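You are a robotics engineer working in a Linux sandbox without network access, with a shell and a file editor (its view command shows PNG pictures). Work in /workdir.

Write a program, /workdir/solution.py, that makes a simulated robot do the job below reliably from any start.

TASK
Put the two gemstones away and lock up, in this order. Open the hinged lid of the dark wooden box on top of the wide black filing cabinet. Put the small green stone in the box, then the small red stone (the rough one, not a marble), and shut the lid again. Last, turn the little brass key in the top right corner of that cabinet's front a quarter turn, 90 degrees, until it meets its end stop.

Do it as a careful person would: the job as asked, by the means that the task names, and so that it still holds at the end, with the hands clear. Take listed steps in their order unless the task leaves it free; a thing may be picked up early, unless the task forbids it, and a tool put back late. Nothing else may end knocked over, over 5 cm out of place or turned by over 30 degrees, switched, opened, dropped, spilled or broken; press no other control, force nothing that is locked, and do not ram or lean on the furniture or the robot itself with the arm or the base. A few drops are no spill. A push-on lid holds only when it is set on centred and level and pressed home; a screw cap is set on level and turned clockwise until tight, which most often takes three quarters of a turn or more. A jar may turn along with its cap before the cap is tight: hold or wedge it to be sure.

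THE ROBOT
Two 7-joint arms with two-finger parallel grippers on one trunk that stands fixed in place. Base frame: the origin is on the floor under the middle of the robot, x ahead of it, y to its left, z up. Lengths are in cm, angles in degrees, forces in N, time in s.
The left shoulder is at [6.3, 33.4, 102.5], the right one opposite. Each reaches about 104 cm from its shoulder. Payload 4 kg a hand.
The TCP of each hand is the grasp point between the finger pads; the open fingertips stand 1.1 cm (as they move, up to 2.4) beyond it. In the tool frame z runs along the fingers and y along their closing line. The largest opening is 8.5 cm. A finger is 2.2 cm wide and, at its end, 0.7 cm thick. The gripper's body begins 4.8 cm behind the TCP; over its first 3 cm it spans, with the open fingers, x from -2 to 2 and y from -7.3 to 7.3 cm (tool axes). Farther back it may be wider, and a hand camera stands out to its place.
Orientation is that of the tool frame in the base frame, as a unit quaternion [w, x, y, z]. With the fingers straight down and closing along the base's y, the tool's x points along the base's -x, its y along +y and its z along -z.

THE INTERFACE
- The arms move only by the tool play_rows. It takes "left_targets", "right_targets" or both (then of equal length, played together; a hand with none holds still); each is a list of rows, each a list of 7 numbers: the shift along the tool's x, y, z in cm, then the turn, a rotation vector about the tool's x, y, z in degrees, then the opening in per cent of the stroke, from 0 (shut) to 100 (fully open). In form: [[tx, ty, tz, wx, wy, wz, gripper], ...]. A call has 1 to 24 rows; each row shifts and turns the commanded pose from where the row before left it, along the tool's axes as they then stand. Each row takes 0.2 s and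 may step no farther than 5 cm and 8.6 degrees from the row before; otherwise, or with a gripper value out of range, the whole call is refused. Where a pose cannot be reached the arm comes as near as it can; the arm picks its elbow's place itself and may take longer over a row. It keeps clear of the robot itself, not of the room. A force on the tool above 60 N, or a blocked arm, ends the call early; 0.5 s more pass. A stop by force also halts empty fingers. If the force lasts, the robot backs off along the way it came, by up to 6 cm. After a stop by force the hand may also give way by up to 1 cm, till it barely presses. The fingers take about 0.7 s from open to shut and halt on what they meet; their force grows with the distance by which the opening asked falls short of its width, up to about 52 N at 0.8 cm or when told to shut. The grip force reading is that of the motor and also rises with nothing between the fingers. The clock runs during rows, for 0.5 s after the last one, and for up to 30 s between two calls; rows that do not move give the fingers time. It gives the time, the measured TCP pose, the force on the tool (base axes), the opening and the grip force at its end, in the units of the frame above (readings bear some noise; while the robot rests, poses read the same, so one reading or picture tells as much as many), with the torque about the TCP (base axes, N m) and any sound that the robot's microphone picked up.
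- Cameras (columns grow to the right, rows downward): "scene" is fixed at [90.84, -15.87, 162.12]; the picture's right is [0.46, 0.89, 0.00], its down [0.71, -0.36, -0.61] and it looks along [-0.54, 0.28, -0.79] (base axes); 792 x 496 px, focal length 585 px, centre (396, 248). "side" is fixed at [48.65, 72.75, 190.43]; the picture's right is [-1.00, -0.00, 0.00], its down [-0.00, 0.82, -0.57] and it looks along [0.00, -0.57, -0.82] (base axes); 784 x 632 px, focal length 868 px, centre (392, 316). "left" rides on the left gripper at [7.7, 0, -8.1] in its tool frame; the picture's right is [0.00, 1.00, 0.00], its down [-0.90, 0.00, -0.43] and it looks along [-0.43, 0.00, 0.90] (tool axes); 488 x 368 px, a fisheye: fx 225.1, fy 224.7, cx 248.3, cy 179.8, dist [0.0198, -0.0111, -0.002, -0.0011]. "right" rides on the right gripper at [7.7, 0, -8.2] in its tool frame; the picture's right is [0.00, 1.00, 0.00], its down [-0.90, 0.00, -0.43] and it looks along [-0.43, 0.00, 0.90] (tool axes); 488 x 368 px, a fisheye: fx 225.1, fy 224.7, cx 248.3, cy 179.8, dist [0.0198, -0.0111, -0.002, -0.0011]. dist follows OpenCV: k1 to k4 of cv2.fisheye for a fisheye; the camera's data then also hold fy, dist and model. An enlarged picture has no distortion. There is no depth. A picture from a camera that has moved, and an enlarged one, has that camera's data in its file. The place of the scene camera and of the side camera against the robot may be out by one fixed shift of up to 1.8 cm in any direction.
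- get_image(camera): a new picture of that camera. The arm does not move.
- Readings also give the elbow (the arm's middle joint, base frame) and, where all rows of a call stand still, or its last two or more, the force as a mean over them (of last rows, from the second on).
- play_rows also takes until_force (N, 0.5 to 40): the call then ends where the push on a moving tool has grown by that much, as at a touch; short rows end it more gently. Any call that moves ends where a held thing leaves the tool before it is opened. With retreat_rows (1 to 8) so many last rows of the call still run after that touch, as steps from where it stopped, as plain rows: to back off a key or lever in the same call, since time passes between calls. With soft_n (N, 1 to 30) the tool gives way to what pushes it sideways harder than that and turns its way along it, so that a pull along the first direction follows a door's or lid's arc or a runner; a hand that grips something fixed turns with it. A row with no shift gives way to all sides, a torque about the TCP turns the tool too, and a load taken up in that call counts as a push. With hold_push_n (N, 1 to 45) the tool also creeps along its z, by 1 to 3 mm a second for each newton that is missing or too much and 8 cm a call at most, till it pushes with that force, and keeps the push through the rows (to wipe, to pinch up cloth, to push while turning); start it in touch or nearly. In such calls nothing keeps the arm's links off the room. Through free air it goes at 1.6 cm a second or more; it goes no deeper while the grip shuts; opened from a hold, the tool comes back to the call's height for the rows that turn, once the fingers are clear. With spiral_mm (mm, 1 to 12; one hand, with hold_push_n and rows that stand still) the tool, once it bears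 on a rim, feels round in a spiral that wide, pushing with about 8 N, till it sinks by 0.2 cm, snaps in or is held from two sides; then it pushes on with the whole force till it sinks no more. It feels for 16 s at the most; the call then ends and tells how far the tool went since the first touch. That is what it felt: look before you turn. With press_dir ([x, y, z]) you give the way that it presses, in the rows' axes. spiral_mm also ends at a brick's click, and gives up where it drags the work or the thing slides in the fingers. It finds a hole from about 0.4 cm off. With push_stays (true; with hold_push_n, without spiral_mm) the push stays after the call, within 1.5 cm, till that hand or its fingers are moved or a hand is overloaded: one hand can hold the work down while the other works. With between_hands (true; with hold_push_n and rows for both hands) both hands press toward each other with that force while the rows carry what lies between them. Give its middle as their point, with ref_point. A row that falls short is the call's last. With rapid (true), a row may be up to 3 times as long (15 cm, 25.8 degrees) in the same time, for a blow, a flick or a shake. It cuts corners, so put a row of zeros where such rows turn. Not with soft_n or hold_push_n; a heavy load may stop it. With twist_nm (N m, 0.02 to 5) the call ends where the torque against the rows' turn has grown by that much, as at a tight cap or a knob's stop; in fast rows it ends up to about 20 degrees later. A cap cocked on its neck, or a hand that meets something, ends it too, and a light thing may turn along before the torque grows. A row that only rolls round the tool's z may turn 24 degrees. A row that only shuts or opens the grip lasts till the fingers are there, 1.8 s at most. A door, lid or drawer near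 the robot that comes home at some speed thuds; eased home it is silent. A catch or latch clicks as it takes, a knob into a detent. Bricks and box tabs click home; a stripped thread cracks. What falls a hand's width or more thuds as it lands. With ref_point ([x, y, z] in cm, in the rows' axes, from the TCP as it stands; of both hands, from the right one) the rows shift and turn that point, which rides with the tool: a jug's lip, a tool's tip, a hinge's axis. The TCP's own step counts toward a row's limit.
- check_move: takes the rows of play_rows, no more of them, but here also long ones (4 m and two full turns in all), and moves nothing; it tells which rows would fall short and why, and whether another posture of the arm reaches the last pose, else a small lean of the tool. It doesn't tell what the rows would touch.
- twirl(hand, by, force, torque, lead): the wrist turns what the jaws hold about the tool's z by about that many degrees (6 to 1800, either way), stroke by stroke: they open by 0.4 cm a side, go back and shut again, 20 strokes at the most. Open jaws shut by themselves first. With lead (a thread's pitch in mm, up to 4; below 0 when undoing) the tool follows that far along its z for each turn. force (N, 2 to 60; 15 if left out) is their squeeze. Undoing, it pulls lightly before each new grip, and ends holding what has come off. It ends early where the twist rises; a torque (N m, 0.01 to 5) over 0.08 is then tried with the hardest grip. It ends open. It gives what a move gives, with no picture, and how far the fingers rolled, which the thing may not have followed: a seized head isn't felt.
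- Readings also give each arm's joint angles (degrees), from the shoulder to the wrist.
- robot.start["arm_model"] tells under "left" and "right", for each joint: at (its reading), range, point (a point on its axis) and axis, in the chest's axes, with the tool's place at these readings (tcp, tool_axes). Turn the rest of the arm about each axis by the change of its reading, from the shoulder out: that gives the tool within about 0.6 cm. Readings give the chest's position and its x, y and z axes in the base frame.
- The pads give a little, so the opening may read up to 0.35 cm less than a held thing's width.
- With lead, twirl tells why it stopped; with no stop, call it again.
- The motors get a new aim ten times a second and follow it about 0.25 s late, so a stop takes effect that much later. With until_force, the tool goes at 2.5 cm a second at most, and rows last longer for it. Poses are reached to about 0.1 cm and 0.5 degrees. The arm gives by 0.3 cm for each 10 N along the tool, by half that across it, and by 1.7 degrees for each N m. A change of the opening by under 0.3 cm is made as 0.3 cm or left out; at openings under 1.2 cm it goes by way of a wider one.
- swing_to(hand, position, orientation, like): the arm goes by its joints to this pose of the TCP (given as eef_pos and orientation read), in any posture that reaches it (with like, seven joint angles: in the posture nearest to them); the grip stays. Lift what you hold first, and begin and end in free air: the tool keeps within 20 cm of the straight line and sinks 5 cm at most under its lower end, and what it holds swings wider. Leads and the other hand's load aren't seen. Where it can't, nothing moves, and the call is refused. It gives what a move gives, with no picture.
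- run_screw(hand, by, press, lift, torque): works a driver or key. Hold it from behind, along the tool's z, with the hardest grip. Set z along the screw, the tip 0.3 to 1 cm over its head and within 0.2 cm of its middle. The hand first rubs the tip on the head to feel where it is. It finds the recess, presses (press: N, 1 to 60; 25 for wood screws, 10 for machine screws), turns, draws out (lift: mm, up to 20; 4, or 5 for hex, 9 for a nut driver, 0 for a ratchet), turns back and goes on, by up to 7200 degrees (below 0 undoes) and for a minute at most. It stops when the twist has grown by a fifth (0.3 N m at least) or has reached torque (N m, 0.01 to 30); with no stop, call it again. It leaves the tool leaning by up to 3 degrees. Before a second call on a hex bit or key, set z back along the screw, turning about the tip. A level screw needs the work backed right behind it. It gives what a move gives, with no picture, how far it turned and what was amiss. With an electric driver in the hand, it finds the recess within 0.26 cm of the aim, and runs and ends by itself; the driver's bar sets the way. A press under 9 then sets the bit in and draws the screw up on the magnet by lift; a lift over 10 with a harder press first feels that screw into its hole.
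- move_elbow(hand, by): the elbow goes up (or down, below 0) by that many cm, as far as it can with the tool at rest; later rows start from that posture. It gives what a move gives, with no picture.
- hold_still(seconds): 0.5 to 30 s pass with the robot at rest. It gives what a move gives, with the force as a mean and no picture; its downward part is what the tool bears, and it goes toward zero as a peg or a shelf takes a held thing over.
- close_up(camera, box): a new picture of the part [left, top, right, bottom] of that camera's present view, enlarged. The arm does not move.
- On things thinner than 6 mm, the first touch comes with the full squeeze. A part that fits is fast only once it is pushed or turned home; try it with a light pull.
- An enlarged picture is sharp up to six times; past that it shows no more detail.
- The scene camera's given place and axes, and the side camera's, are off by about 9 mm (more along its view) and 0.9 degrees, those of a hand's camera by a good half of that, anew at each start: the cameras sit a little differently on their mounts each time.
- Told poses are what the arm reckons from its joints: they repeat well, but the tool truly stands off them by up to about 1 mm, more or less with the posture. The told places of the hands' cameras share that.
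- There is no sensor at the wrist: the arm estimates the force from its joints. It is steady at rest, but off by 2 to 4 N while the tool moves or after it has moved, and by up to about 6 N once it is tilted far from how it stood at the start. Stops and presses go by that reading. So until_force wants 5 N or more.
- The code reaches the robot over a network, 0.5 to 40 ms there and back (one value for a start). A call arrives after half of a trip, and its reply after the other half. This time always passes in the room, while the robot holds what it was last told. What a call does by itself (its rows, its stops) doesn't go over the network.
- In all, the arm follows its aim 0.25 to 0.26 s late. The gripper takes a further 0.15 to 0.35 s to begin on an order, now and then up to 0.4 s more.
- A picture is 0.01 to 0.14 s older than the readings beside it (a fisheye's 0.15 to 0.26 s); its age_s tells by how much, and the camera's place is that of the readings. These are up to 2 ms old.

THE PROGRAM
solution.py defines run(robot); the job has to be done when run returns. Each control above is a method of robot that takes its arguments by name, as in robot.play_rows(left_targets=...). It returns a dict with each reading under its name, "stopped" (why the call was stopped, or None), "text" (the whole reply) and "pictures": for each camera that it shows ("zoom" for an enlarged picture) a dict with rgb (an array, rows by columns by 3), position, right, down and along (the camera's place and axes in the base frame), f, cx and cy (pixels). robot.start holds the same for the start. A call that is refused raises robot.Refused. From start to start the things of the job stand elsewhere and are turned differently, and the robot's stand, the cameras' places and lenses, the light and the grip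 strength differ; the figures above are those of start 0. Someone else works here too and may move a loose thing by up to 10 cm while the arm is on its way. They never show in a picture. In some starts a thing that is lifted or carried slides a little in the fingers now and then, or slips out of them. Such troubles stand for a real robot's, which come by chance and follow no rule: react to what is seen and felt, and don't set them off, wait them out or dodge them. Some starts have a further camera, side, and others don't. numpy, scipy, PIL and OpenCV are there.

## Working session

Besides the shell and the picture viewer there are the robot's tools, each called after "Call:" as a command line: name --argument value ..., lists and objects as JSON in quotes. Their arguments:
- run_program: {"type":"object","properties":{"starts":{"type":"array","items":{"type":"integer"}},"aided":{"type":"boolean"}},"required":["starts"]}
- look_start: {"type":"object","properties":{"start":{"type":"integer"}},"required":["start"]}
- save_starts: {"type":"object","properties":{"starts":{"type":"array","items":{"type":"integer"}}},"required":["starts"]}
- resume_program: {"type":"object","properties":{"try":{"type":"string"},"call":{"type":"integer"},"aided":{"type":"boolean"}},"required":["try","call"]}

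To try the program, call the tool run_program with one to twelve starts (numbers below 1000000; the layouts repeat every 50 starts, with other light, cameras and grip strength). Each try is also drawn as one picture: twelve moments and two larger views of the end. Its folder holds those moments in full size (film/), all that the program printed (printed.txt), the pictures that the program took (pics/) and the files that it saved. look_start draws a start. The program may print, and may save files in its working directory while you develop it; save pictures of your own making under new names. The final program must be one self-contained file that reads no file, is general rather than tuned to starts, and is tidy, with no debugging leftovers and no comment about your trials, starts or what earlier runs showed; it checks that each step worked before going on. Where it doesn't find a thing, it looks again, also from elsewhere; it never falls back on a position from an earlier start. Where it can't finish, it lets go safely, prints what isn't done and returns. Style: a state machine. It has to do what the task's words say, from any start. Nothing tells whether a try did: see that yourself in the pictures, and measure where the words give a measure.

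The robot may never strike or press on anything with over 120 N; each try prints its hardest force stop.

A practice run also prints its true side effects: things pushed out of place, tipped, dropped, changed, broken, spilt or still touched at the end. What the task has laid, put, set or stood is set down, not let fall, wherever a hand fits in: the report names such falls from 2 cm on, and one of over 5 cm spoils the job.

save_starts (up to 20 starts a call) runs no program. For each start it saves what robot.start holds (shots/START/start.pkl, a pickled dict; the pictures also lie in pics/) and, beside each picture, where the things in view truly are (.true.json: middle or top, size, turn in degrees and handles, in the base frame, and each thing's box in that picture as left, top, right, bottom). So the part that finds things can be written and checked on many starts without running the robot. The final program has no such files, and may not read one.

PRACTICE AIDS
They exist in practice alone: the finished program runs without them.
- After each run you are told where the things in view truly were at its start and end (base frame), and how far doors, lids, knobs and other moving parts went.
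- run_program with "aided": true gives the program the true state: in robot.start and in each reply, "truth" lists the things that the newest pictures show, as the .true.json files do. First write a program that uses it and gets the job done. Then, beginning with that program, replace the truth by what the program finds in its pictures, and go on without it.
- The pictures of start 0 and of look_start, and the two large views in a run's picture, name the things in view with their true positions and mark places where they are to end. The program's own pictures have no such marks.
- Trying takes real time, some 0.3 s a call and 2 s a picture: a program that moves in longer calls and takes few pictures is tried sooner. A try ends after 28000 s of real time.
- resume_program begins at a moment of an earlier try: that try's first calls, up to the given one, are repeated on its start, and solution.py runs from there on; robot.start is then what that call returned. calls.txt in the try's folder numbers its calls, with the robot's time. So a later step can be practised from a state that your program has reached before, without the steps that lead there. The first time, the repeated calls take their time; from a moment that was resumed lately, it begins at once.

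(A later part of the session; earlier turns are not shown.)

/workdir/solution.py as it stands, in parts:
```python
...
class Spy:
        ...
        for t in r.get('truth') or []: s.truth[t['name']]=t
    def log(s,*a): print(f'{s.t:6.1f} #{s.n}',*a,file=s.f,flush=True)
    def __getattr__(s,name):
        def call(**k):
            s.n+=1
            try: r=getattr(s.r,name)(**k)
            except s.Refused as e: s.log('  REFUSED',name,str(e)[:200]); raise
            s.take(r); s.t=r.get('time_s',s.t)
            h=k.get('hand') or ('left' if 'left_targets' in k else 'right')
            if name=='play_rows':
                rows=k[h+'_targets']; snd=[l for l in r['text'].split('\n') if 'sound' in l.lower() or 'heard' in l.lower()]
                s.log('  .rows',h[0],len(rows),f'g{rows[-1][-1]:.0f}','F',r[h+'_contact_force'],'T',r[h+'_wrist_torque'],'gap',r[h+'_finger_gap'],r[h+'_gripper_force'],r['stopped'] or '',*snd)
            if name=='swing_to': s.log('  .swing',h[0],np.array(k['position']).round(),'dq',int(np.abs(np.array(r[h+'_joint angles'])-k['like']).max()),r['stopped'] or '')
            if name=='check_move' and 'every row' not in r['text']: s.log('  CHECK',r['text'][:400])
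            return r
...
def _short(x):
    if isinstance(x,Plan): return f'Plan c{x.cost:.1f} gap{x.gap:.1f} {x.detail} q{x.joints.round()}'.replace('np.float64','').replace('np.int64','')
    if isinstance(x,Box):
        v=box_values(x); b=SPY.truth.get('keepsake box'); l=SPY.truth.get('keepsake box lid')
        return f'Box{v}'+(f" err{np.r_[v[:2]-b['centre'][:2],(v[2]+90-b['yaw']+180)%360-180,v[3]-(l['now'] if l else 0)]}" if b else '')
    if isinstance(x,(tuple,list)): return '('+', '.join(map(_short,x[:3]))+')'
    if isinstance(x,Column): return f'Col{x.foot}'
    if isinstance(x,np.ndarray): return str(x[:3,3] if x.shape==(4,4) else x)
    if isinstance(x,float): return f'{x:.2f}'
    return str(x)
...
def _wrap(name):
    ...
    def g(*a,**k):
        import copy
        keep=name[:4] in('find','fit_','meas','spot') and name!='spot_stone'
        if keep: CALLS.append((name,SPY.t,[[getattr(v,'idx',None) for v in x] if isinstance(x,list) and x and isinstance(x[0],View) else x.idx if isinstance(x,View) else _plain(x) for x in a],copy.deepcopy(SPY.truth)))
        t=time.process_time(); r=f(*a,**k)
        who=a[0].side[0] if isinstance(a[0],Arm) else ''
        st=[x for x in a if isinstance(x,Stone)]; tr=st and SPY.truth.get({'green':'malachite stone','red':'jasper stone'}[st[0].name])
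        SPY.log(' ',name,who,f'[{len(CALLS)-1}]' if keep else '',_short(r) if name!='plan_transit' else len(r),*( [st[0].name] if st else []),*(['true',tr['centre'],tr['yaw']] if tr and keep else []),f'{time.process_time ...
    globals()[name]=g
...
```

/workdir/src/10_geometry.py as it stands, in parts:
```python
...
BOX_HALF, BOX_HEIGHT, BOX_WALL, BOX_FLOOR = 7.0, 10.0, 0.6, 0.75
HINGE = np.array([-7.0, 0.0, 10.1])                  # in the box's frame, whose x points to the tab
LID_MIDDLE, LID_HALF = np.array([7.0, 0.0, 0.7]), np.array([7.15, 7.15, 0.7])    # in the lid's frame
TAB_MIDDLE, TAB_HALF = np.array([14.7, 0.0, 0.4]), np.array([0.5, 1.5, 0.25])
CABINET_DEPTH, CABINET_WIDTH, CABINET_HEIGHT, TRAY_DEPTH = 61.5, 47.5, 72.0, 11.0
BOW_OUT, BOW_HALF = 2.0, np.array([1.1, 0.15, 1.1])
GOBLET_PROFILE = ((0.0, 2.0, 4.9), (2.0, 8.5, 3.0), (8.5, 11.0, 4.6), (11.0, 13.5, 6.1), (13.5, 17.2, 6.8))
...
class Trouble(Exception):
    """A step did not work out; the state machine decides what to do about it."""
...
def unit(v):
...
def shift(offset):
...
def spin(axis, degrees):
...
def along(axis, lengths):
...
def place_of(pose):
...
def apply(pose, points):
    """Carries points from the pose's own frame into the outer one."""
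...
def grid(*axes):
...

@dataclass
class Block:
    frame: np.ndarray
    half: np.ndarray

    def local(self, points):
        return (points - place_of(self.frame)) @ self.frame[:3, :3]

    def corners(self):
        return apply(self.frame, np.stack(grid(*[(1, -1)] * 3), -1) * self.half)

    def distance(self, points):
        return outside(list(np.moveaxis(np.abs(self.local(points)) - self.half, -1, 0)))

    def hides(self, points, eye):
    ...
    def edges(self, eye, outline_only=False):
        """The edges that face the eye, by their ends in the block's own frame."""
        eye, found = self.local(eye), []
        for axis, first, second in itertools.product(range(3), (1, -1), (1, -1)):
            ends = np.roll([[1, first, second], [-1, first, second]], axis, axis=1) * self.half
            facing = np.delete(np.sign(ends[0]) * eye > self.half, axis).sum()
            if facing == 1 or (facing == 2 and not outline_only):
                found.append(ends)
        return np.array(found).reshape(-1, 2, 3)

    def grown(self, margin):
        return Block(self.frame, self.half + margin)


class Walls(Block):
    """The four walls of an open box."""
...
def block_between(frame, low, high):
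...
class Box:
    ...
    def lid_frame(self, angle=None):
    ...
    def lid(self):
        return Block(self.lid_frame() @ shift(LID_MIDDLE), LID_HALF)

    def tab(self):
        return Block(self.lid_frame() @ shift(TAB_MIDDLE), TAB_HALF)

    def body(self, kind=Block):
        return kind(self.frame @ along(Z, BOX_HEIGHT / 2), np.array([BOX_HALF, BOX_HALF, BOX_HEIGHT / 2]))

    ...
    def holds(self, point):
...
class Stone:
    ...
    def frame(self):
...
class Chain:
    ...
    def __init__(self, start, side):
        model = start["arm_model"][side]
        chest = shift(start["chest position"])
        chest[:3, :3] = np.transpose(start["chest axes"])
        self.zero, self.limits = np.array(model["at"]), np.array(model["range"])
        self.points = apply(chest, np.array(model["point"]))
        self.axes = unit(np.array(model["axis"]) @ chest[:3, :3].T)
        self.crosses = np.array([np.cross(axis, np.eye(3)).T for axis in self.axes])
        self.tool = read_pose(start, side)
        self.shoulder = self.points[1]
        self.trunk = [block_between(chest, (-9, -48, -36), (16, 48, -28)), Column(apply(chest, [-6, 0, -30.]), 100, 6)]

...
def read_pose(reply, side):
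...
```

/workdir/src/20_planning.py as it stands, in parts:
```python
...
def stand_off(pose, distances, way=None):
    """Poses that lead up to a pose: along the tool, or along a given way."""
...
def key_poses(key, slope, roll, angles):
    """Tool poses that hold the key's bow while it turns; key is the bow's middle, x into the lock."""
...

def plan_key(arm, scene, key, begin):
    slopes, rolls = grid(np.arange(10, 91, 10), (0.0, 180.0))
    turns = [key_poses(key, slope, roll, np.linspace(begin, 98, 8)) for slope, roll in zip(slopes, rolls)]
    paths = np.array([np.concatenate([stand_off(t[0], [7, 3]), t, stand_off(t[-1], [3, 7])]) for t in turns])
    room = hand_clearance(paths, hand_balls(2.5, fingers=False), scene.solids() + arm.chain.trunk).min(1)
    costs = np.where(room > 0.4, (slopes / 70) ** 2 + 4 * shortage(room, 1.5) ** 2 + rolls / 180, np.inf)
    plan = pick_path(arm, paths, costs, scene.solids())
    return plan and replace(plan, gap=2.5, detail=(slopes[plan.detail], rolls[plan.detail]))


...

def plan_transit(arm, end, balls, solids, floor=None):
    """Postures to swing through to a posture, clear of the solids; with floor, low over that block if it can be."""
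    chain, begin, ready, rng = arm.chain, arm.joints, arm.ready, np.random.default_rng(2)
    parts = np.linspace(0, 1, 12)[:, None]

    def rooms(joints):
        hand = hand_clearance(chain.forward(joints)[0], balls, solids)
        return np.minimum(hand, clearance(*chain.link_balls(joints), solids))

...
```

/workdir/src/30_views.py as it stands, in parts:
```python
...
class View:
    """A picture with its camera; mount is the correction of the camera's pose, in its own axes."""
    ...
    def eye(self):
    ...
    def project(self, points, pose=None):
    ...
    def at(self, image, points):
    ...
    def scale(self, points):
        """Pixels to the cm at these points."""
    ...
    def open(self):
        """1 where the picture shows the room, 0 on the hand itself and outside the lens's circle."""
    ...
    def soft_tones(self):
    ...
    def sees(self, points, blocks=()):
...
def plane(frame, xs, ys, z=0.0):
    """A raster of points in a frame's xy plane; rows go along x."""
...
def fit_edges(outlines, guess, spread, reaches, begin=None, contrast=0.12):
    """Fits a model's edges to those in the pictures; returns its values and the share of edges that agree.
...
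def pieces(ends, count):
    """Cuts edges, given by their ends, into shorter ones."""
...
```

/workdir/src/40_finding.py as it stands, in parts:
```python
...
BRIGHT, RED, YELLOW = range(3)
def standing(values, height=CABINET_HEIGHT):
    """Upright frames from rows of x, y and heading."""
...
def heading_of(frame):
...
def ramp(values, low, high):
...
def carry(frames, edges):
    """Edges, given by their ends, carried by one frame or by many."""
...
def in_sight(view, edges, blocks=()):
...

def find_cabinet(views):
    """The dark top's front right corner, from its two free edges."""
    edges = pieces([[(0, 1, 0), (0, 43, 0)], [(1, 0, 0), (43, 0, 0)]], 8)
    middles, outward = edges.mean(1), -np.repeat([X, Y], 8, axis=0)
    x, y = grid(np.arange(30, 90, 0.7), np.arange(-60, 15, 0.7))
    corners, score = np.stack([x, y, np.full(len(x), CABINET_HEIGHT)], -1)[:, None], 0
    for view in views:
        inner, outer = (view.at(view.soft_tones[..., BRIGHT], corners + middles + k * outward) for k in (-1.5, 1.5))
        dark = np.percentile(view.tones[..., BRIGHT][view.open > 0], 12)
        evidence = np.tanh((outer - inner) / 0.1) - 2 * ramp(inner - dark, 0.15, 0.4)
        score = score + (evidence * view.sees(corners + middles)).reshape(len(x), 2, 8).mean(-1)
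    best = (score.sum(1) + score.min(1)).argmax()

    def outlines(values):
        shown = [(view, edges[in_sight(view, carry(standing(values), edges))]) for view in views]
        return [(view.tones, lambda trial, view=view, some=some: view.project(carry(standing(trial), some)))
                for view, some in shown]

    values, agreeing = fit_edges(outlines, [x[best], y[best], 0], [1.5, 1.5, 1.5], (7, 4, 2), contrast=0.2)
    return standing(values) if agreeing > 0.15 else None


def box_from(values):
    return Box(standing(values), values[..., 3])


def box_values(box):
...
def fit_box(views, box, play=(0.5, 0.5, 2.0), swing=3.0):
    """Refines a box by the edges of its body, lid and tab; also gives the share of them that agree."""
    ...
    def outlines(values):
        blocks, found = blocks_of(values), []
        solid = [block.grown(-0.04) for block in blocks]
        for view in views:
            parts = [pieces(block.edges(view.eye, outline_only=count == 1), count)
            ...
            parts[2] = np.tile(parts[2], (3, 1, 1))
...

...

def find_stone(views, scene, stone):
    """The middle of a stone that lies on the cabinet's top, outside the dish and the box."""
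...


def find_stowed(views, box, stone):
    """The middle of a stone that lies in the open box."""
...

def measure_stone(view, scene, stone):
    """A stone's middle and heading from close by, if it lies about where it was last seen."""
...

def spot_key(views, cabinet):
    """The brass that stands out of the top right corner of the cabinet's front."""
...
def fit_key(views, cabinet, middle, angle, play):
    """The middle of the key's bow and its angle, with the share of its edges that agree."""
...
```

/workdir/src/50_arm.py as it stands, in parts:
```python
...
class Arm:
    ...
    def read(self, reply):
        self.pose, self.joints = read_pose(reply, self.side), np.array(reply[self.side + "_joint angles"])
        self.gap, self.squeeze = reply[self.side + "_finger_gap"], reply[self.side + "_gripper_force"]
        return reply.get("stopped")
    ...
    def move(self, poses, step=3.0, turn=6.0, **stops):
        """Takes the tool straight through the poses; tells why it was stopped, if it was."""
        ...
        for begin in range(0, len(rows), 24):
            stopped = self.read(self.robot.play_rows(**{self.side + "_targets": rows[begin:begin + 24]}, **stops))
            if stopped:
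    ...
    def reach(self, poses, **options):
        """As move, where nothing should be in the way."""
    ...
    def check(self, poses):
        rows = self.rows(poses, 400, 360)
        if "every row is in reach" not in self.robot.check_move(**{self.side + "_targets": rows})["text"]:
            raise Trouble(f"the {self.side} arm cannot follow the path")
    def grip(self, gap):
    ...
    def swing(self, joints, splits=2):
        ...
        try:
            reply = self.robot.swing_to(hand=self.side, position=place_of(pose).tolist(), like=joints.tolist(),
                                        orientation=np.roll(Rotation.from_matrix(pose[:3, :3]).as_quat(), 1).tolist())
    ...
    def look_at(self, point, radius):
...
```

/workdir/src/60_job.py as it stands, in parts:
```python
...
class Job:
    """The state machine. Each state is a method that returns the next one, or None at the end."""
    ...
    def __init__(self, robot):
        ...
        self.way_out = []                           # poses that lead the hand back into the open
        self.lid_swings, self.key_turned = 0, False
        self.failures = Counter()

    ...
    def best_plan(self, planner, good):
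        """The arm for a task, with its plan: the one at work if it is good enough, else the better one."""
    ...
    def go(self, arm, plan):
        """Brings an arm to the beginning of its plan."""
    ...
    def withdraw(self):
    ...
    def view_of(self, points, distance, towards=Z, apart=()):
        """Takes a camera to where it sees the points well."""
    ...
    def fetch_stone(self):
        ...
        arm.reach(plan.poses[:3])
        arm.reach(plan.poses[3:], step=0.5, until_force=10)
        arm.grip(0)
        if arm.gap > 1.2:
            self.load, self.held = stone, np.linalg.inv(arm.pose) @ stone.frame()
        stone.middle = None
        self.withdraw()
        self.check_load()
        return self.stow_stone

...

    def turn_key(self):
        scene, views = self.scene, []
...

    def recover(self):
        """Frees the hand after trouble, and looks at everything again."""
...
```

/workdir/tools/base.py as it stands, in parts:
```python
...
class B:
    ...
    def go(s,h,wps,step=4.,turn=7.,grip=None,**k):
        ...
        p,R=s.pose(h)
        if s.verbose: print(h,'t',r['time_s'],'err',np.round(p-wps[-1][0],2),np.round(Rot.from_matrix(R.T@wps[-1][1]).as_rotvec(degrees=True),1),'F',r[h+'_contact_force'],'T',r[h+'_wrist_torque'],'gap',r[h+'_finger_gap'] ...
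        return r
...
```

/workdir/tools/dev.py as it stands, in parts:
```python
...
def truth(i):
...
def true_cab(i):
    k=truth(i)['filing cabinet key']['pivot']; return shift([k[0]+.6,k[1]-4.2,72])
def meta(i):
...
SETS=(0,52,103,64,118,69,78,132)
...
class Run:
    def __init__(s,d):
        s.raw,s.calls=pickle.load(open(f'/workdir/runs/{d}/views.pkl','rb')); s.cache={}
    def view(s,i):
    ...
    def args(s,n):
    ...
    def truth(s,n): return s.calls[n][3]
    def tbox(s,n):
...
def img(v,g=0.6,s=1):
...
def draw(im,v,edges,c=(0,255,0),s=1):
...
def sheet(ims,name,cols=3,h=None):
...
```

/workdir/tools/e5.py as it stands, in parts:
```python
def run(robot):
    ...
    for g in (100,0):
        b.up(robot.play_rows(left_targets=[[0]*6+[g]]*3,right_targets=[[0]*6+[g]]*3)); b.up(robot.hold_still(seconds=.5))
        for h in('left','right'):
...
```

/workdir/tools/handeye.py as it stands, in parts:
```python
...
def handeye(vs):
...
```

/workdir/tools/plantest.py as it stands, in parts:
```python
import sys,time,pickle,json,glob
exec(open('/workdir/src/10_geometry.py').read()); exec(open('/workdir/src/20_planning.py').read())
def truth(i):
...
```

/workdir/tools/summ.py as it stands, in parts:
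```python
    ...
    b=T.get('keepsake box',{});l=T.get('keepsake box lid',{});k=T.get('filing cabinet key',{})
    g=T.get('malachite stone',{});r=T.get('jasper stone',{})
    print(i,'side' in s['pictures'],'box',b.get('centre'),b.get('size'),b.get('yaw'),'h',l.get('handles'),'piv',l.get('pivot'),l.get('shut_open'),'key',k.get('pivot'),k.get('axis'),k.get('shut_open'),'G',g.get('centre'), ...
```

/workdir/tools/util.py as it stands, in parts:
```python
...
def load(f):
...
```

View /workdir/view/a.jpg

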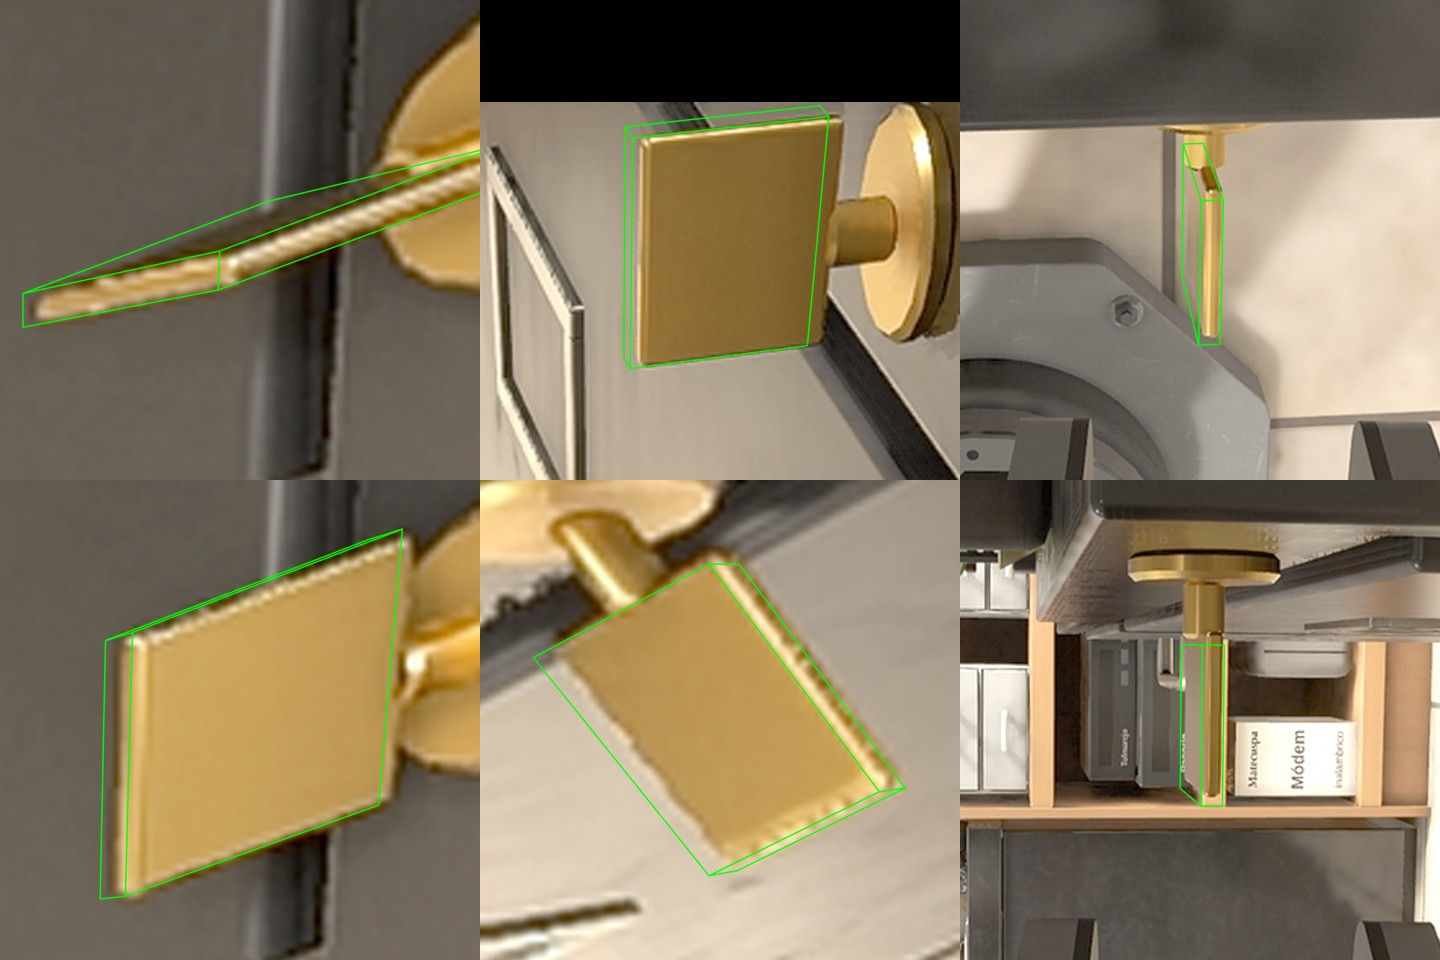

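```bash
cd /workdir
python3 - <<'EOF'
import re
p='/workdir/src/10_geometry.py'; s=open(p).read()
s=s.replace("np.array([7.15, 7.15, 0.7])    # in","np.array([7.0, 7.0, 0.7])      # in")
s=s.replace("BOW_OUT, BOW_HALF = 2.0, np.array([1.1, 0.15, 1.1])","BOW_OUT, BOW_HALF = 2.5, np.array([1.1, 0.13, 1.1])")
s=s.replace("""    frame: np.ndarray
    half: np.ndarray

    def local""","""    frame: np.ndarray
    half: np.ndarray
    rounding: tuple = (0.0, 0.0, 0.0)       # of the edges along each axis

    def local""")
old=s[s.index("        eye, found = self.local(eye), []"):s.index("    def grown")]
new='''        eye, found = self.local(eye), []
        for axis, first, second in itertools.product(range(3), (1, -1), (1, -1)):
            way, corner = np.eye(3)[axis], np.roll([0, first, second], axis)
            facing = (corner * eye > self.half).sum()
            if facing == 1 or (facing == 2 and not outline_only):
                core = corner * (self.half - self.rounding[axis])
                outward = np.cross(way, core - eye) if facing == 1 else corner
                middle = core + self.rounding[axis] * unit(outward) * np.sign(outward @ corner)
                length = self.half[axis] - np.delete(self.rounding, axis).max()
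                found.append([middle + length * way, middle - length * way])
        return np.array(found).reshape(-1, 2, 3)

'''
s=s.replace(old,new)
s=s.replace("shift(LID_MIDDLE), LID_HALF)\n\n    def tab","shift(LID_MIDDLE), LID_HALF, (0.14, 0.14, 0.14))\n\n    def tab")
s=s.replace("shift(TAB_MIDDLE), TAB_HALF)","shift(TAB_MIDDLE), TAB_HALF, (0.12, 0.12, 0.12))")
s=s.replace("        return kind(self.frame @ along(Z, BOX_HEIGHT / 2), np.array([BOX_HALF, BOX_HALF, BOX_HEIGHT / 2]))","        half = np.array([BOX_HALF, BOX_HALF, BOX_HEIGHT / 2])\n        return kind(self.frame @ along(Z, BOX_HEIGHT / 2), half, (0.3, 0.3, 1.2))")
open(p,'w').write(s)
p='/workdir/src/40_finding.py'; s=open(p).read()
s=s.replace("solid = [block.grown(-0.04) for block in blocks]","solid = [block.grown(-0.04 - 0.6 * max(block.rounding)) for block in blocks]")
open(p,'w').write(s)
EOF
cat > tools/evalbox.py <<'EOF'
exec(open('/workdir/tools/dev.py').read())
def exact(R,n):
    T=R.truth(n); b=T['keepsake box']; l=T['keepsake box lid']
    a=np.array(l['axis']); h1=np.degrees(np.arctan2(a[0],-a[1])); h=b['yaw']-90.; h+=0.5*((h1-h+180)%360-180)
    B=Box(standing([*b['centre'][:2],h]),max(float(l['now']),0.))
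    e=np.mean([np.zeros(3),np.array(l['pivot'])-place_of(B.lid_frame()),np.array(l['handles'][0])-place_of(B.tab().frame)],0)
    return Box(shift(e*[1,1,0])@B.frame,B.angle)
def err(b,t):
    d=box_values(b)-box_values(t); d[2]=(d[2]+180)%360-180
    return np.r_[d[:2]@t.frame[:2,:2],d[2:]], t.tab().local(place_of(b.tab().frame))
if __name__=='__main__':
  for d in sys.argv[1:]:
    R=Run(d)
    for n,c in enumerate(R.calls):
        if c[0]!='fit_box' or R.calls[n-1][0]=='find_box': continue
        vs,b=R.args(n)[:2]; t=exact(R,n)
        if np.abs(err(b,t)[0][:2]).max()>4: continue
        f,ag=fit_box(vs,b); f2,ag2=fit_box(vs,t)
        print(n,len(vs),f'a{t.angle:.0f} d{np.linalg.norm(vs[-1].eye-place_of(t.tab().frame)):.0f}','prior',err(b,t)[1],'fit',*err(f,t),f'{ag:.2f}','| from truth',err(f2,t)[1],f'{ag2:.2f}')
EOF
python3 tools/evalbox.py 009_start0
```

```text
8 1 a-0 d20 prior [-0.1  -0.23  0.  ] fit [-0.23 -0.15  0.68  0.  ] [-0.23 -0.06  0.  ] 0.59 | from truth [-0.23 -0.06  0.  ] 0.60
9 2 a-0 d15 prior [-0.97 -0.08  0.  ] fit [-0.16 -0.1   0.42  0.  ] [-0.16 -0.04  0.  ] 0.47 | from truth [-0.16 -0.04  0.  ] 0.47
10 2 a92 d23 prior [-0.14 -0.02 -0.11] fit [ 0.2  -0.02 -0.85 -0.13] [-0.01  0.1  -0.23] 0.54 | from truth [-0.    0.1  -0.25] 0.56
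14 1 a92 d8 prior [-0.1  -0.17  1.01] fit [ 0.14  0.42  2.44 -0.35] [-0.    0.08 -0.24] 0.65 | from truth [-0.    0.08 -0.26] 0.62
15 2 a92 d22 prior [-0.    0.21  0.03] fit [ 0.18 -0.09 -0.08  1.78] [-0.03 -0.07  0.27] 0.44 | from truth [-0.    0.01 -0.25] 0.45
28 2 a92 d22 prior [ 0.03 -0.25 -0.  ] fit [-0.49 -0.16 -0.7  -3.  ] [ 0.02 -0.07 -0.28] 0.39 | from truth [-0.    0.05  0.07] 0.37
32 1 a92 d14 prior [-0.04 -0.    0.85] fit [-0.11 -0.22 -0.63  0.99] [-0.   -0.13  0.36] 0.61 | from truth [-0.   -0.13  0.31] 0.61
33 2 a92 d18 prior [-0.02 -0.22  1.03] fit [-0.06 -0.38 -0.99  4.51] [-0.07 -0.22  1.21] 0.33 | from truth [ 0.01 -0.04 -0.12] 0.47
36 1 a92 d22 prior [-0.05 -0.21  1.03] fit [ 0.13 -0.5  -0.23  3.06] [-0.05 -0.46  0.66] 0.25 | from truth [-0.01  0.05 -0.03] 0.53
41 2 a92 d22 prior [-0.01 -0.03 -0.15] fit [ 0.13 -0.05 -0.9  -0.41] [-0.    0.07 -0.23] 0.54 | from truth [-0.    0.06 -0.19] 0.50
44 1 a92 d21 prior [-0.    0.16 -0.17] fit [-0.13 -0.18 -0.4   0.3 ] [ 0.   -0.13  0.2 ] 0.45 | from truth [ 0.01 -0.04 -0.13] 0.49
45 2 a92 d16 prior [ 0.01  0.27 -0.39] fit [-0.13 -0.11 -0.12  0.03] [ 0.   -0.09  0.13] 0.49 | from truth [ 0.   -0.09  0.14] 0.49
```

```bash
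cd /workdir; cat > /tmp/a.py <<'EOF'
exec(open('/workdir/tools/dev.py').read())
ims=[]
for d,i in (('009_start0',0),('009_start4',4)):
    R=Run(d)
    for v in R.args(0)[0][:3]:
        b=block_between(true_cab(i),(0,0,-72),(61.5,47.5,0))
        im=img(v,s=1.1); draw(im,v,carry(b.frame,b.edges(v.eye)),s=1.1); ims.append(im)
sheet(ims,'a')
EOF
python3 /tmp/a.py
```

```text
(no output)
```

View /workdir/view/a.jpg

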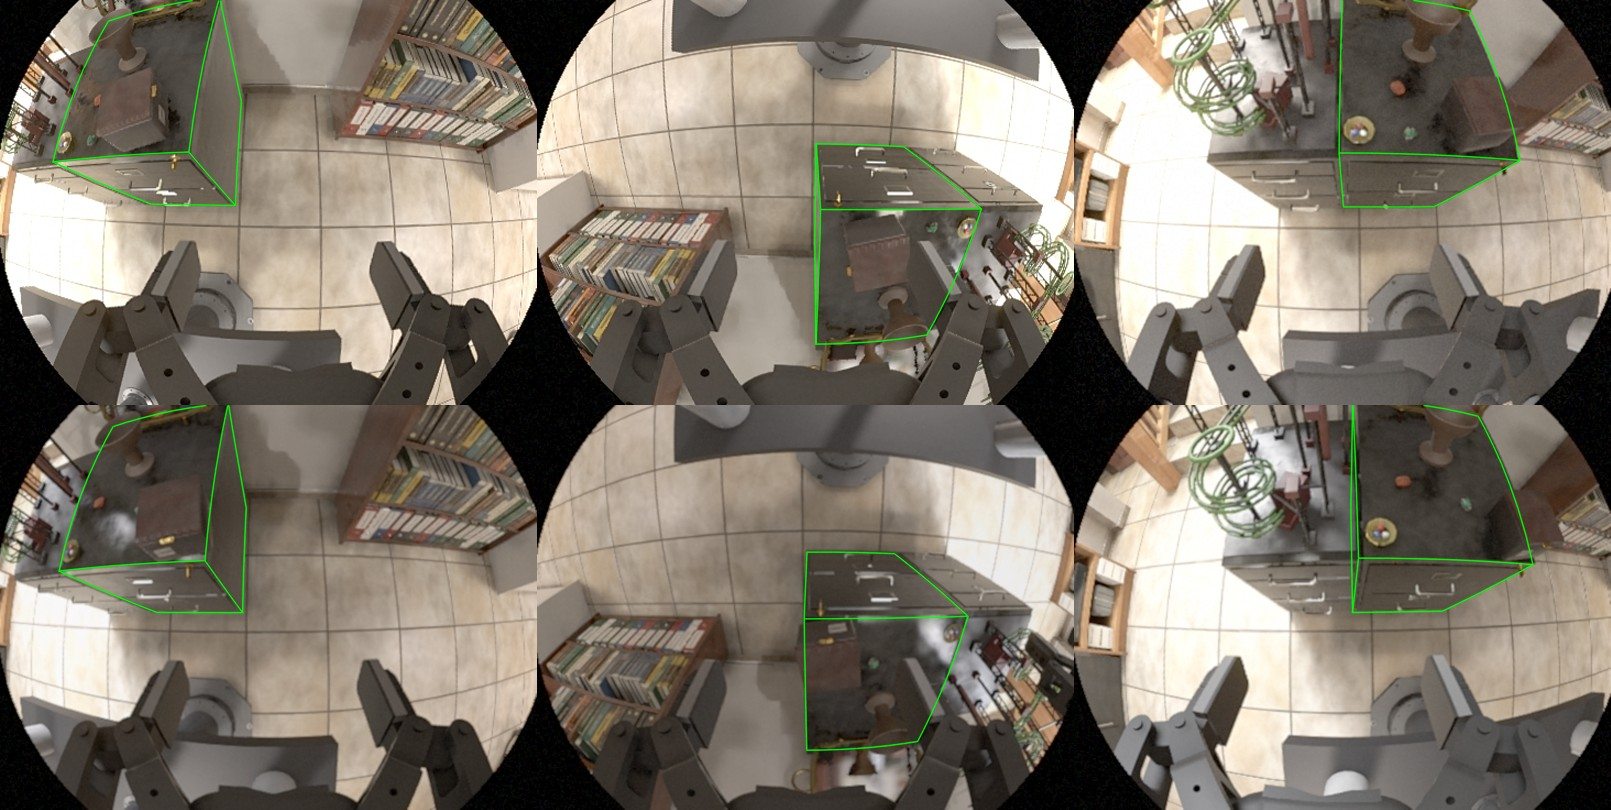

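```bash
cd /workdir; python3 - <<'EOF'
p='/workdir/src/40_finding.py'; s=open(p).read()
old=s[s.index("def find_cabinet"):s.index("def box_from")]
new='''def find_cabinet(views):
    """The top's front right corner, from the dark cabinet's outline against the floor and the wall."""
    low, far, wide = -CABINET_HEIGHT, CABINET_DEPTH - TRAY_DEPTH, CABINET_WIDTH
    edges = pieces([[(0, 0, 0), (0, wide, 0)], [(0, 0, 0), (far, 0, 0)], [(0, 0, 0), (0, 0, low)],
                    [(0, 0, low), (0, wide, low)], [(0, 0, low), (far, 0, low)]], 8)
    middles, outward = edges.mean(1), np.repeat([Z - X, Z - Y, -X - Y, -2 * (X + Z), -2 * (Y + Z)], 8, axis=0)
    x, y = grid(np.arange(35, 80, 0.7), np.arange(-45, 10, 0.7))
    corners, score = np.stack([x, y, np.full(len(x), CABINET_HEIGHT)], -1)[:, None], 0
    for view in views:
        inner, outer = (view.at(view.soft_tones[..., BRIGHT], corners + middles + k * outward) for k in (-1.2, 1.2))
        seen = view.sees(corners + middles + outward) & view.sees(corners + middles - outward)
        score = score + (np.tanh((outer - inner) / 0.3) * seen).sum(-1)

    def outlines(values):
        body = block_between(standing(values), (0, 0, low), (CABINET_DEPTH, wide, 0)).grown(-0.2)
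        shown = [(view, edges[in_sight(view, carry(standing(values), edges), [body])]) for view in views]
        return [(view.tones, lambda trial, view=view, some=some: view.project(carry(standing(trial), some)))
                for view, some in shown]

    best = score.argmax()
    values, agreeing = fit_edges(outlines, [x[best], y[best], 0], [1.5, 1.5, 1.5], (5, 3, 2), contrast=0.2)
    return standing(values) if agreeing > 0.15 else None


'''
s=s.replace(old,new); open(p,'w').write(s)
EOF
cat > /tmp/a.py <<'EOF'
exec(open('/workdir/tools/dev.py').read())
E=[]
for i in range(40):
    st=pickle.load(open(f'/workdir/shots/{i}/start.pkl','rb'))
    vs=[View(st['pictures'][h],np.eye(4),read_pose(st,h)) for h in ('right','left')]
    c=find_cabinet(vs); E.append([99]*3 if c is None else [*(c-true_cab(i))[:2,3],heading_of(c)])
E=np.array(E); print(E.mean(0),E.std(0),np.abs(E).max(0))
for d,i in (('009_start0',0),('009_start4',4)):
    R=Run(d); c=find_cabinet(R.args(0)[0]); print((c-true_cab(i))[:2,3],heading_of(c))
for i in SETS:
    m=meta(i); print(i,[k for k in m][:3]) if i==0 else 0
EOF
python3 /tmp/a.py
```

```text
[-0.06 -0.29  0.12] [0.78 0.51 0.5 ] [2.39 1.24 1.78]
[-0.29 -0.  ] -0.1260282394775824
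[ 0.3  -0.28] 0.46030760884365607
0 [('start', 'left'), ('start', 'right'), ('fz0', 'left')]
```

```bash
cd /workdir; python3 - <<'EOF'
p='/workdir/src/60_job.py'; s=open(p).read()
old=s[s.index("    def turn_key(self):"):s.index("    def recover(self):")]
new='''    def look_at_key(self):
        """Measures the key from two sides; returns the views."""
        scene, views = self.scene, []
        corner = plane(scene.cabinet, (-4.0, -1.0), (1, 4, 8), -2.5)
        for towards in (-0.5 * X - Y + 0.6 * Z, -X + 0.6 * Z):
            self.view_of(corner, 24, towards)
            views.append(self.arm.look_at(corner.mean((0, 1)), 7))
        key = find_key(views, scene.cabinet)
        if key is None:
            raise Trouble("the key is not in sight")
        self.key = key
        return views

    def turn_key(self):
        scene, views = self.scene, self.look_at_key()
        arm, plan = self.best_plan(lambda arm: plan_key(arm, scene, self.key), 9)
        self.go(arm, plan)
        key = fit_key(views + [arm.look_at(place_of(self.key.frame), 5)], self.key, (0.3, 5))[0]
        if self.key_stop is None:
            self.key_stop = key.angle + KEY_TURN
        begin = min(key.angle + 2, self.key_stop - 10)
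        poses = functools.partial(key_poses, key.frame, *plan.detail)
        self.way_out = list(stand_off(poses(begin), [7]))
        arm.reach(stand_off(poses(begin), [3]))
        arm.reach([poses(begin)], step=0.5, until_force=12)
        arm.grip(0)
        stopped = arm.move(poses(np.linspace(begin, self.key_stop - 7, 23)[1:]), twist_nm=1.5)
        if not stopped:
            arm.move(poses(self.key_stop + np.linspace(-6.4, 7, 24)), twist_nm=0.5)
        self.way_out = [arm.pose @ along(Z, -7)]
        arm.grip(plan.gap)
        self.withdraw()
        return self.check_key

    def check_key(self):
        self.look_at_key()
        if abs(self.key.angle - self.key_stop) > 5:
            raise Trouble(f"the key stands {self.key_stop - self.key.angle:.0f} degrees short of its stop")
        self.key_turned = True
        return self.decide

'''
s=s.replace(old,new)
s=s.replace("        self.lid_swings, self.key_turned = 0, False\n","        self.key = self.key_stop = None             # the key as last seen, and its angle at the end stop\n        self.lid_swings, self.key_turned = 0, False\n")
s=s.replace("""        arm.reach(plan.poses[3:], step=0.5, until_force=10)
        arm.grip(0)
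""","""        arm.reach(plan.poses[3:], step=0.5, until_force=10)
        measured = measure_stone(arm.look_at(stone.middle, 5), scene, stone)
        if measured is None or np.linalg.norm(measured[0] - stone.middle) > 0.8:
            stone.middle = measured and measured[0]
            self.withdraw()
            return self.fetch_stone
        arm.grip(0)
""")
open(p,'w').write(s)

p='/workdir/src/10_geometry.py'; s=open(p).read()
s=s.replace("BOW_OUT, BOW_HALF = 2.5, np.array([1.1, 0.13, 1.1])","BOW_OUT, BOW_HALF, KEY_TURN = 2.4, np.array([1.1, 0.13, 1.1]), 90.0")
s=s.replace('''@dataclass
class Scene:''','''@dataclass
class Key:
    frame: np.ndarray       # in the middle of the bow, x into the lock and z up
    angle: float            # of the bow, clockwise from upright

    def bow(self):
        return Block(self.frame @ spin(X, self.angle), BOW_HALF, (0.08, 0.08, 0.08))


@dataclass
class Scene:''')
open(p,'w').write(s)

p='/workdir/src/20_planning.py'; s=open(p).read()
s=s.replace('''def plan_key(arm, scene, key, begin):''','''def plan_key(arm, scene, key):''')
s=s.replace("key_poses(key, slope, roll, np.linspace(begin, 98, 8))","key_poses(key.frame, slope, roll, np.linspace(min(key.angle, 60), 100, 8))")
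open(p,'w').write(s)

p='/workdir/src/40_finding.py'; s=open(p).read()
old=s[s.index("def spot_key"):]
new='''def fit_key(views, key, play):
    """Refines the key by the edges of its bow; also gives the share of them that agree."""
    def key_from(values):
        return Key(standing([*values[:2], heading_of(key.frame)], values[2]), values[3])

    def outlines(values):
        bow = key_from(values).bow()
        shown = [(view, pieces(bow.edges(view.eye, outline_only=True), 3)) for view in views]
        shown = [(view, edges[in_sight(view, carry(bow.frame, edges))]) for view, edges in shown]
        return [(view.tones * np.float32([0.3, 0.5, 1.5]),
                 lambda trial, view=view, edges=edges: view.project(carry(key_from(trial).bow().frame, edges)))
                for view, edges in shown]

    pixels = max(view.scale(place_of(key.frame)) for view in views)
    reaches = np.geomspace(max(3, pixels * play[0]), 2, 5)
    values, agreeing = fit_edges(outlines, [*place_of(key.frame), key.angle], [play[0]] * 3 + [play[1]], reaches)
    return key_from(values), agreeing


def find_key(views, cabinet):
    """The brass that stands out of the top right corner of the cabinet's front."""
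    x, y, z = grid([-BOW_OUT], np.arange(0.5, 12, 0.25), np.arange(-8, -0.5, 0.25))
    points = apply(cabinet, np.stack([x, y, z], -1))
    seen = np.array([view.sees(points) for view in views])
    brass = np.array([ramp(view.at(view.soft_tones[..., YELLOW], points), 0.06, 0.3) for view in views])
    scores = (brass * seen).sum(0) / np.maximum(seen.sum(0), 2)
    if scores.max() < 0.25:
        return None
    middle = points[scores > 0.8 * scores.max()].mean(0)
    frame = standing([*middle[:2], heading_of(cabinet)], middle[2])
    key, agreeing = max((fit_key(views, Key(frame, angle), (0.6, 12)) for angle in range(-15, 106, 20)),
                        key=lambda fit: fit[1])
    return replace(key, angle=(key.angle + 45) % 180 - 45) if agreeing > 0.3 else None
'''
s=s.replace(old,new); open(p,'w').write(s)
EOF
cat > src/90_dev.py <<'EOF'

# ---- dev only
import pickle, time, traceback, copy
TRUTH = True
np.set_printoptions(precision=2, suppress=True, linewidth=200)
class Spy:
    def __init__(s, robot):
        s.r=robot; s.start=robot.start; s.Refused=robot.Refused; s.truth={}; s.t=0; s.n=0; s.f=open('log.txt','w'); s.views=[]; s.take(robot.start); s.depth=0
    def take(s,r):
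        for t in r.get('truth') or []: s.truth[t['name']]=t
    def log(s,*a): print(f'{s.t:6.1f} #{s.n}',*a,file=s.f,flush=True)
    def __getattr__(s,name):
        def call(**k):
            s.n+=1
            try: r=getattr(s.r,name)(**k)
            except s.Refused as e: s.log('  REFUSED',name,str(e)[:200]); raise
            s.take(r); s.t=r.get('time_s',s.t)
            h=k.get('hand') or ('left' if 'left_targets' in k else 'right')
            if name=='play_rows':
                rows=k[h+'_targets']; snd=[l for l in r['text'].split('\n') if 'sound' in l.lower() or 'heard' in l.lower()]
                s.log('  .rows',h[0],len(rows),f'g{rows[-1][-1]:.0f}','F',r[h+'_contact_force'],'T',r[h+'_wrist_torque'],'gap',r[h+'_finger_gap'],r[h+'_gripper_force'],(r['stopped'] or '')[:90],*snd)
            if name=='swing_to': s.log('  .swing',h[0],np.array(k['position']).round(),'dq',int(np.abs(np.array(r[h+'_joint angles'])-k['like']).max()),r['stopped'] or '')
            if name=='check_move' and 'every row' not in r['text']: s.log('  CHECK',r['text'][:400])
            return r
        return call
def _tbox(T):
    b=T.get('keepsake box'); l=T.get('keepsake box lid')
    if not (b and l): return None
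    a=np.array(l['axis']); h1=np.degrees(np.arctan2(a[0],-a[1])); h=b['yaw']-90.; h+=0.5*((h1-h+180)%360-180)
    B=Box(standing([*b['centre'][:2],h]),float(l['now']) if l['now']>.5 else 0.)
    e=np.mean([np.zeros(3),np.array(l['pivot'])-place_of(B.lid_frame()),np.array(l['handles'][0])-place_of(B.tab().frame)],0)
    return Box(shift(e*[1,1,0])@B.frame,B.angle)
def _short(x):
    if isinstance(x,Plan): return f'Plan c{x.cost:.1f} gap{x.gap:.1f} {x.detail} q{x.joints.round()}'.replace('np.float64','').replace('np.int64','')
    if isinstance(x,Box):
        v=box_values(x); t=_tbox(SPY.truth)
        if not t: return f'Box{v}'
        d=v-box_values(t); d[2]=(d[2]+180)%360-180
        return f"Box true{box_values(t).round(1)} err{d.round(1)} tab{t.tab().local(place_of(x.tab().frame))}"
    if isinstance(x,Key):
        k=SPY.truth.get('filing cabinet key')
        return f'Key{place_of(x.frame)} {x.angle:.1f}'+(f" err{place_of(x.frame)-k['handles'][0]} now {k['now']}" if k else '')
    if isinstance(x,(tuple,list)): return '('+', '.join(map(_short,x[:1] if x and isinstance(x[0],Column) else x[:3]))+')'
    if isinstance(x,Column): return f'Col{x.foot}'
    if isinstance(x,np.ndarray): return str(x[:3,3] if x.shape==(4,4) else x)
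    if isinstance(x,float): return f'{x:.2f}'
    return str(x)
def _true(name,a,r,tr):
    t=_tbox(SPY.truth)
    if name=='find_box' and t: return t
    if name=='track_box' and t: return t
    if name=='find_stone' and tr and tr['centre'][2]>70 and not t.holds(np.array(tr['centre'])): return np.array(tr['centre'])
    if name=='find_stowed' and tr: return np.array(tr['centre']) if t.holds(np.array(tr['centre'])) else None
    if name=='measure_stone' and tr and np.linalg.norm(tr['centre']-a[2].middle)<5: return np.array(tr['centre']),float(tr['yaw'])+90*(a[2].name=='green')
    return r
CALLS=[]
def _wrap(name):
    f=globals()[name]
    def g(*a,**k):
        if SPY.depth: return f(*a,**k)
        keep=name[:4] in('find','fit_','meas','trac')
        if keep: CALLS.append((name,SPY.t,[[getattr(v,'idx',None) for v in x] if isinstance(x,list) and x and isinstance(x[0],View) else x.idx if isinstance(x,View) else _plain(x) for x in a],copy.deepcopy(SPY.truth)))
        t=time.process_time(); SPY.depth+=1
        try: r=f(*a,**k)
        finally: SPY.depth-=1
        who=a[0].side[0] if isinstance(a[0],Arm) else ''
        st=[x for x in a if isinstance(x,Stone)]; tr=st and SPY.truth.get({'green':'malachite stone','red':'jasper stone'}[st[0].name])
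        SPY.log(' ',name,who,f'[{len(CALLS)-1}]' if keep else '',_short(r) if name!='plan_transit' else len(r),*( [st[0].name] if st else []),*(['true',tr['centre'],tr['yaw']] if tr and keep else []),f'{time.process_time()-t:.1f}s')
        return _true(name,a,r,tr) if TRUTH else r
    globals()[name]=g
def _plain(x):
    if isinstance(x,(Box,Stone,Scene,Column,Key)): return (type(x).__name__,{k:_plain(v) for k,v in vars(x).items()})
    if isinstance(x,dict): return {k:_plain(v) for k,v in x.items()}
    if isinstance(x,list): return [_plain(v) for v in x]
    return x
for _n in 'calibrate find_cabinet find_box track_box find_goblet find_dish find_stone find_stowed measure_stone find_key fit_key plan_lid plan_pick plan_stow plan_lay plan_key plan_look plan_transit'.split(): _wrap(_n)
_vinit=View.__init__
def _vi(s,picture,*a,**k):
    _vinit(s,picture,*a,**k); s.idx=len(SPY.views); SPY.views.append((picture,a,k,SPY.t))
View.__init__=_vi
def _state(name):
    f=getattr(Job,name)
    def g(self):
        SPY.log(name.upper())
        try: return f(self)
        except Trouble as e: SPY.log('TROUBLE',e); raise
    g.__name__=name; setattr(Job,name,g)
for _n in 'prepare survey inspect open_lid shut_lid fetch_stone stow_stone hand_over turn_key check_key recover finish'.split():
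    if hasattr(Job,_n): _state(_n)
def run(robot):
    global SPY
    SPY=Spy(robot)
    try: Job(SPY).run()
    except Exception: SPY.log(traceback.format_exc()); print(traceback.format_exc()[-600:])
    finally:
        for p,*_ in SPY.views: p['rgb']=cv2.imencode('.png',p['rgb'])[1] if p['rgb'].ndim==3 else p['rgb']
        pickle.dump((SPY.views,CALLS),open('views.pkl','wb'))
EOF
cat > /tmp/a.py <<'EOF'
exec(open('/workdir/tools/dev.py').read())
R=Run('009_start0')
ims=[]
for n in (13,18,31):
    v,sc,st=R.args(n); t=R.truth(n)[{'green':'malachite stone','red':'jasper stone'}[st.name]]; print(t)
    im=img(v); b=Block(shift(t['centre'])@spin(Z,float(t['yaw'])),np.array(t['size'])/2); draw(im,v,carry(b.frame,b.edges(v.eye))); ims.append(im)
sheet(ims,'a')
EOF
python3 /tmp/a.py; du -sh runs/009_start0/*; df -h /workdir | tail -1
```

```text
{'name': 'malachite stone', 'centre': [61.2, 18.2, 72.9], 'size': [3.5, 2.7, 1.9], 'yaw': -66.0, 'tilt': 0, 'foot_top_z': [72.0, 73.9]}
{'name': 'jasper stone', 'centre': [74.3, 19.9, 72.9], 'size': [4.0, 3.1, 1.8], 'yaw': 22.0, 'tilt': 0, 'foot_top_z': [72.0, 73.8]}
{'name': 'jasper stone', 'centre': [74.4, 14.5, 72.9], 'size': [4.0, 3.1, 1.8], 'yaw': 8.0, 'tilt': 0, 'foot_top_z': [72.0, 73.8]}
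8.0K	runs/009_start0/calls.txt
3.7M	runs/009_start0/film
1.6M	runs/009_start0/film.png
36K	runs/009_start0/log.txt
17M	runs/009_start0/pics
4.0K	runs/009_start0/printed.txt
88K	runs/009_start0/solution.py
17M	runs/009_start0/views.pkl
/dev/vda        252G  1.8G   80G   3% /
```

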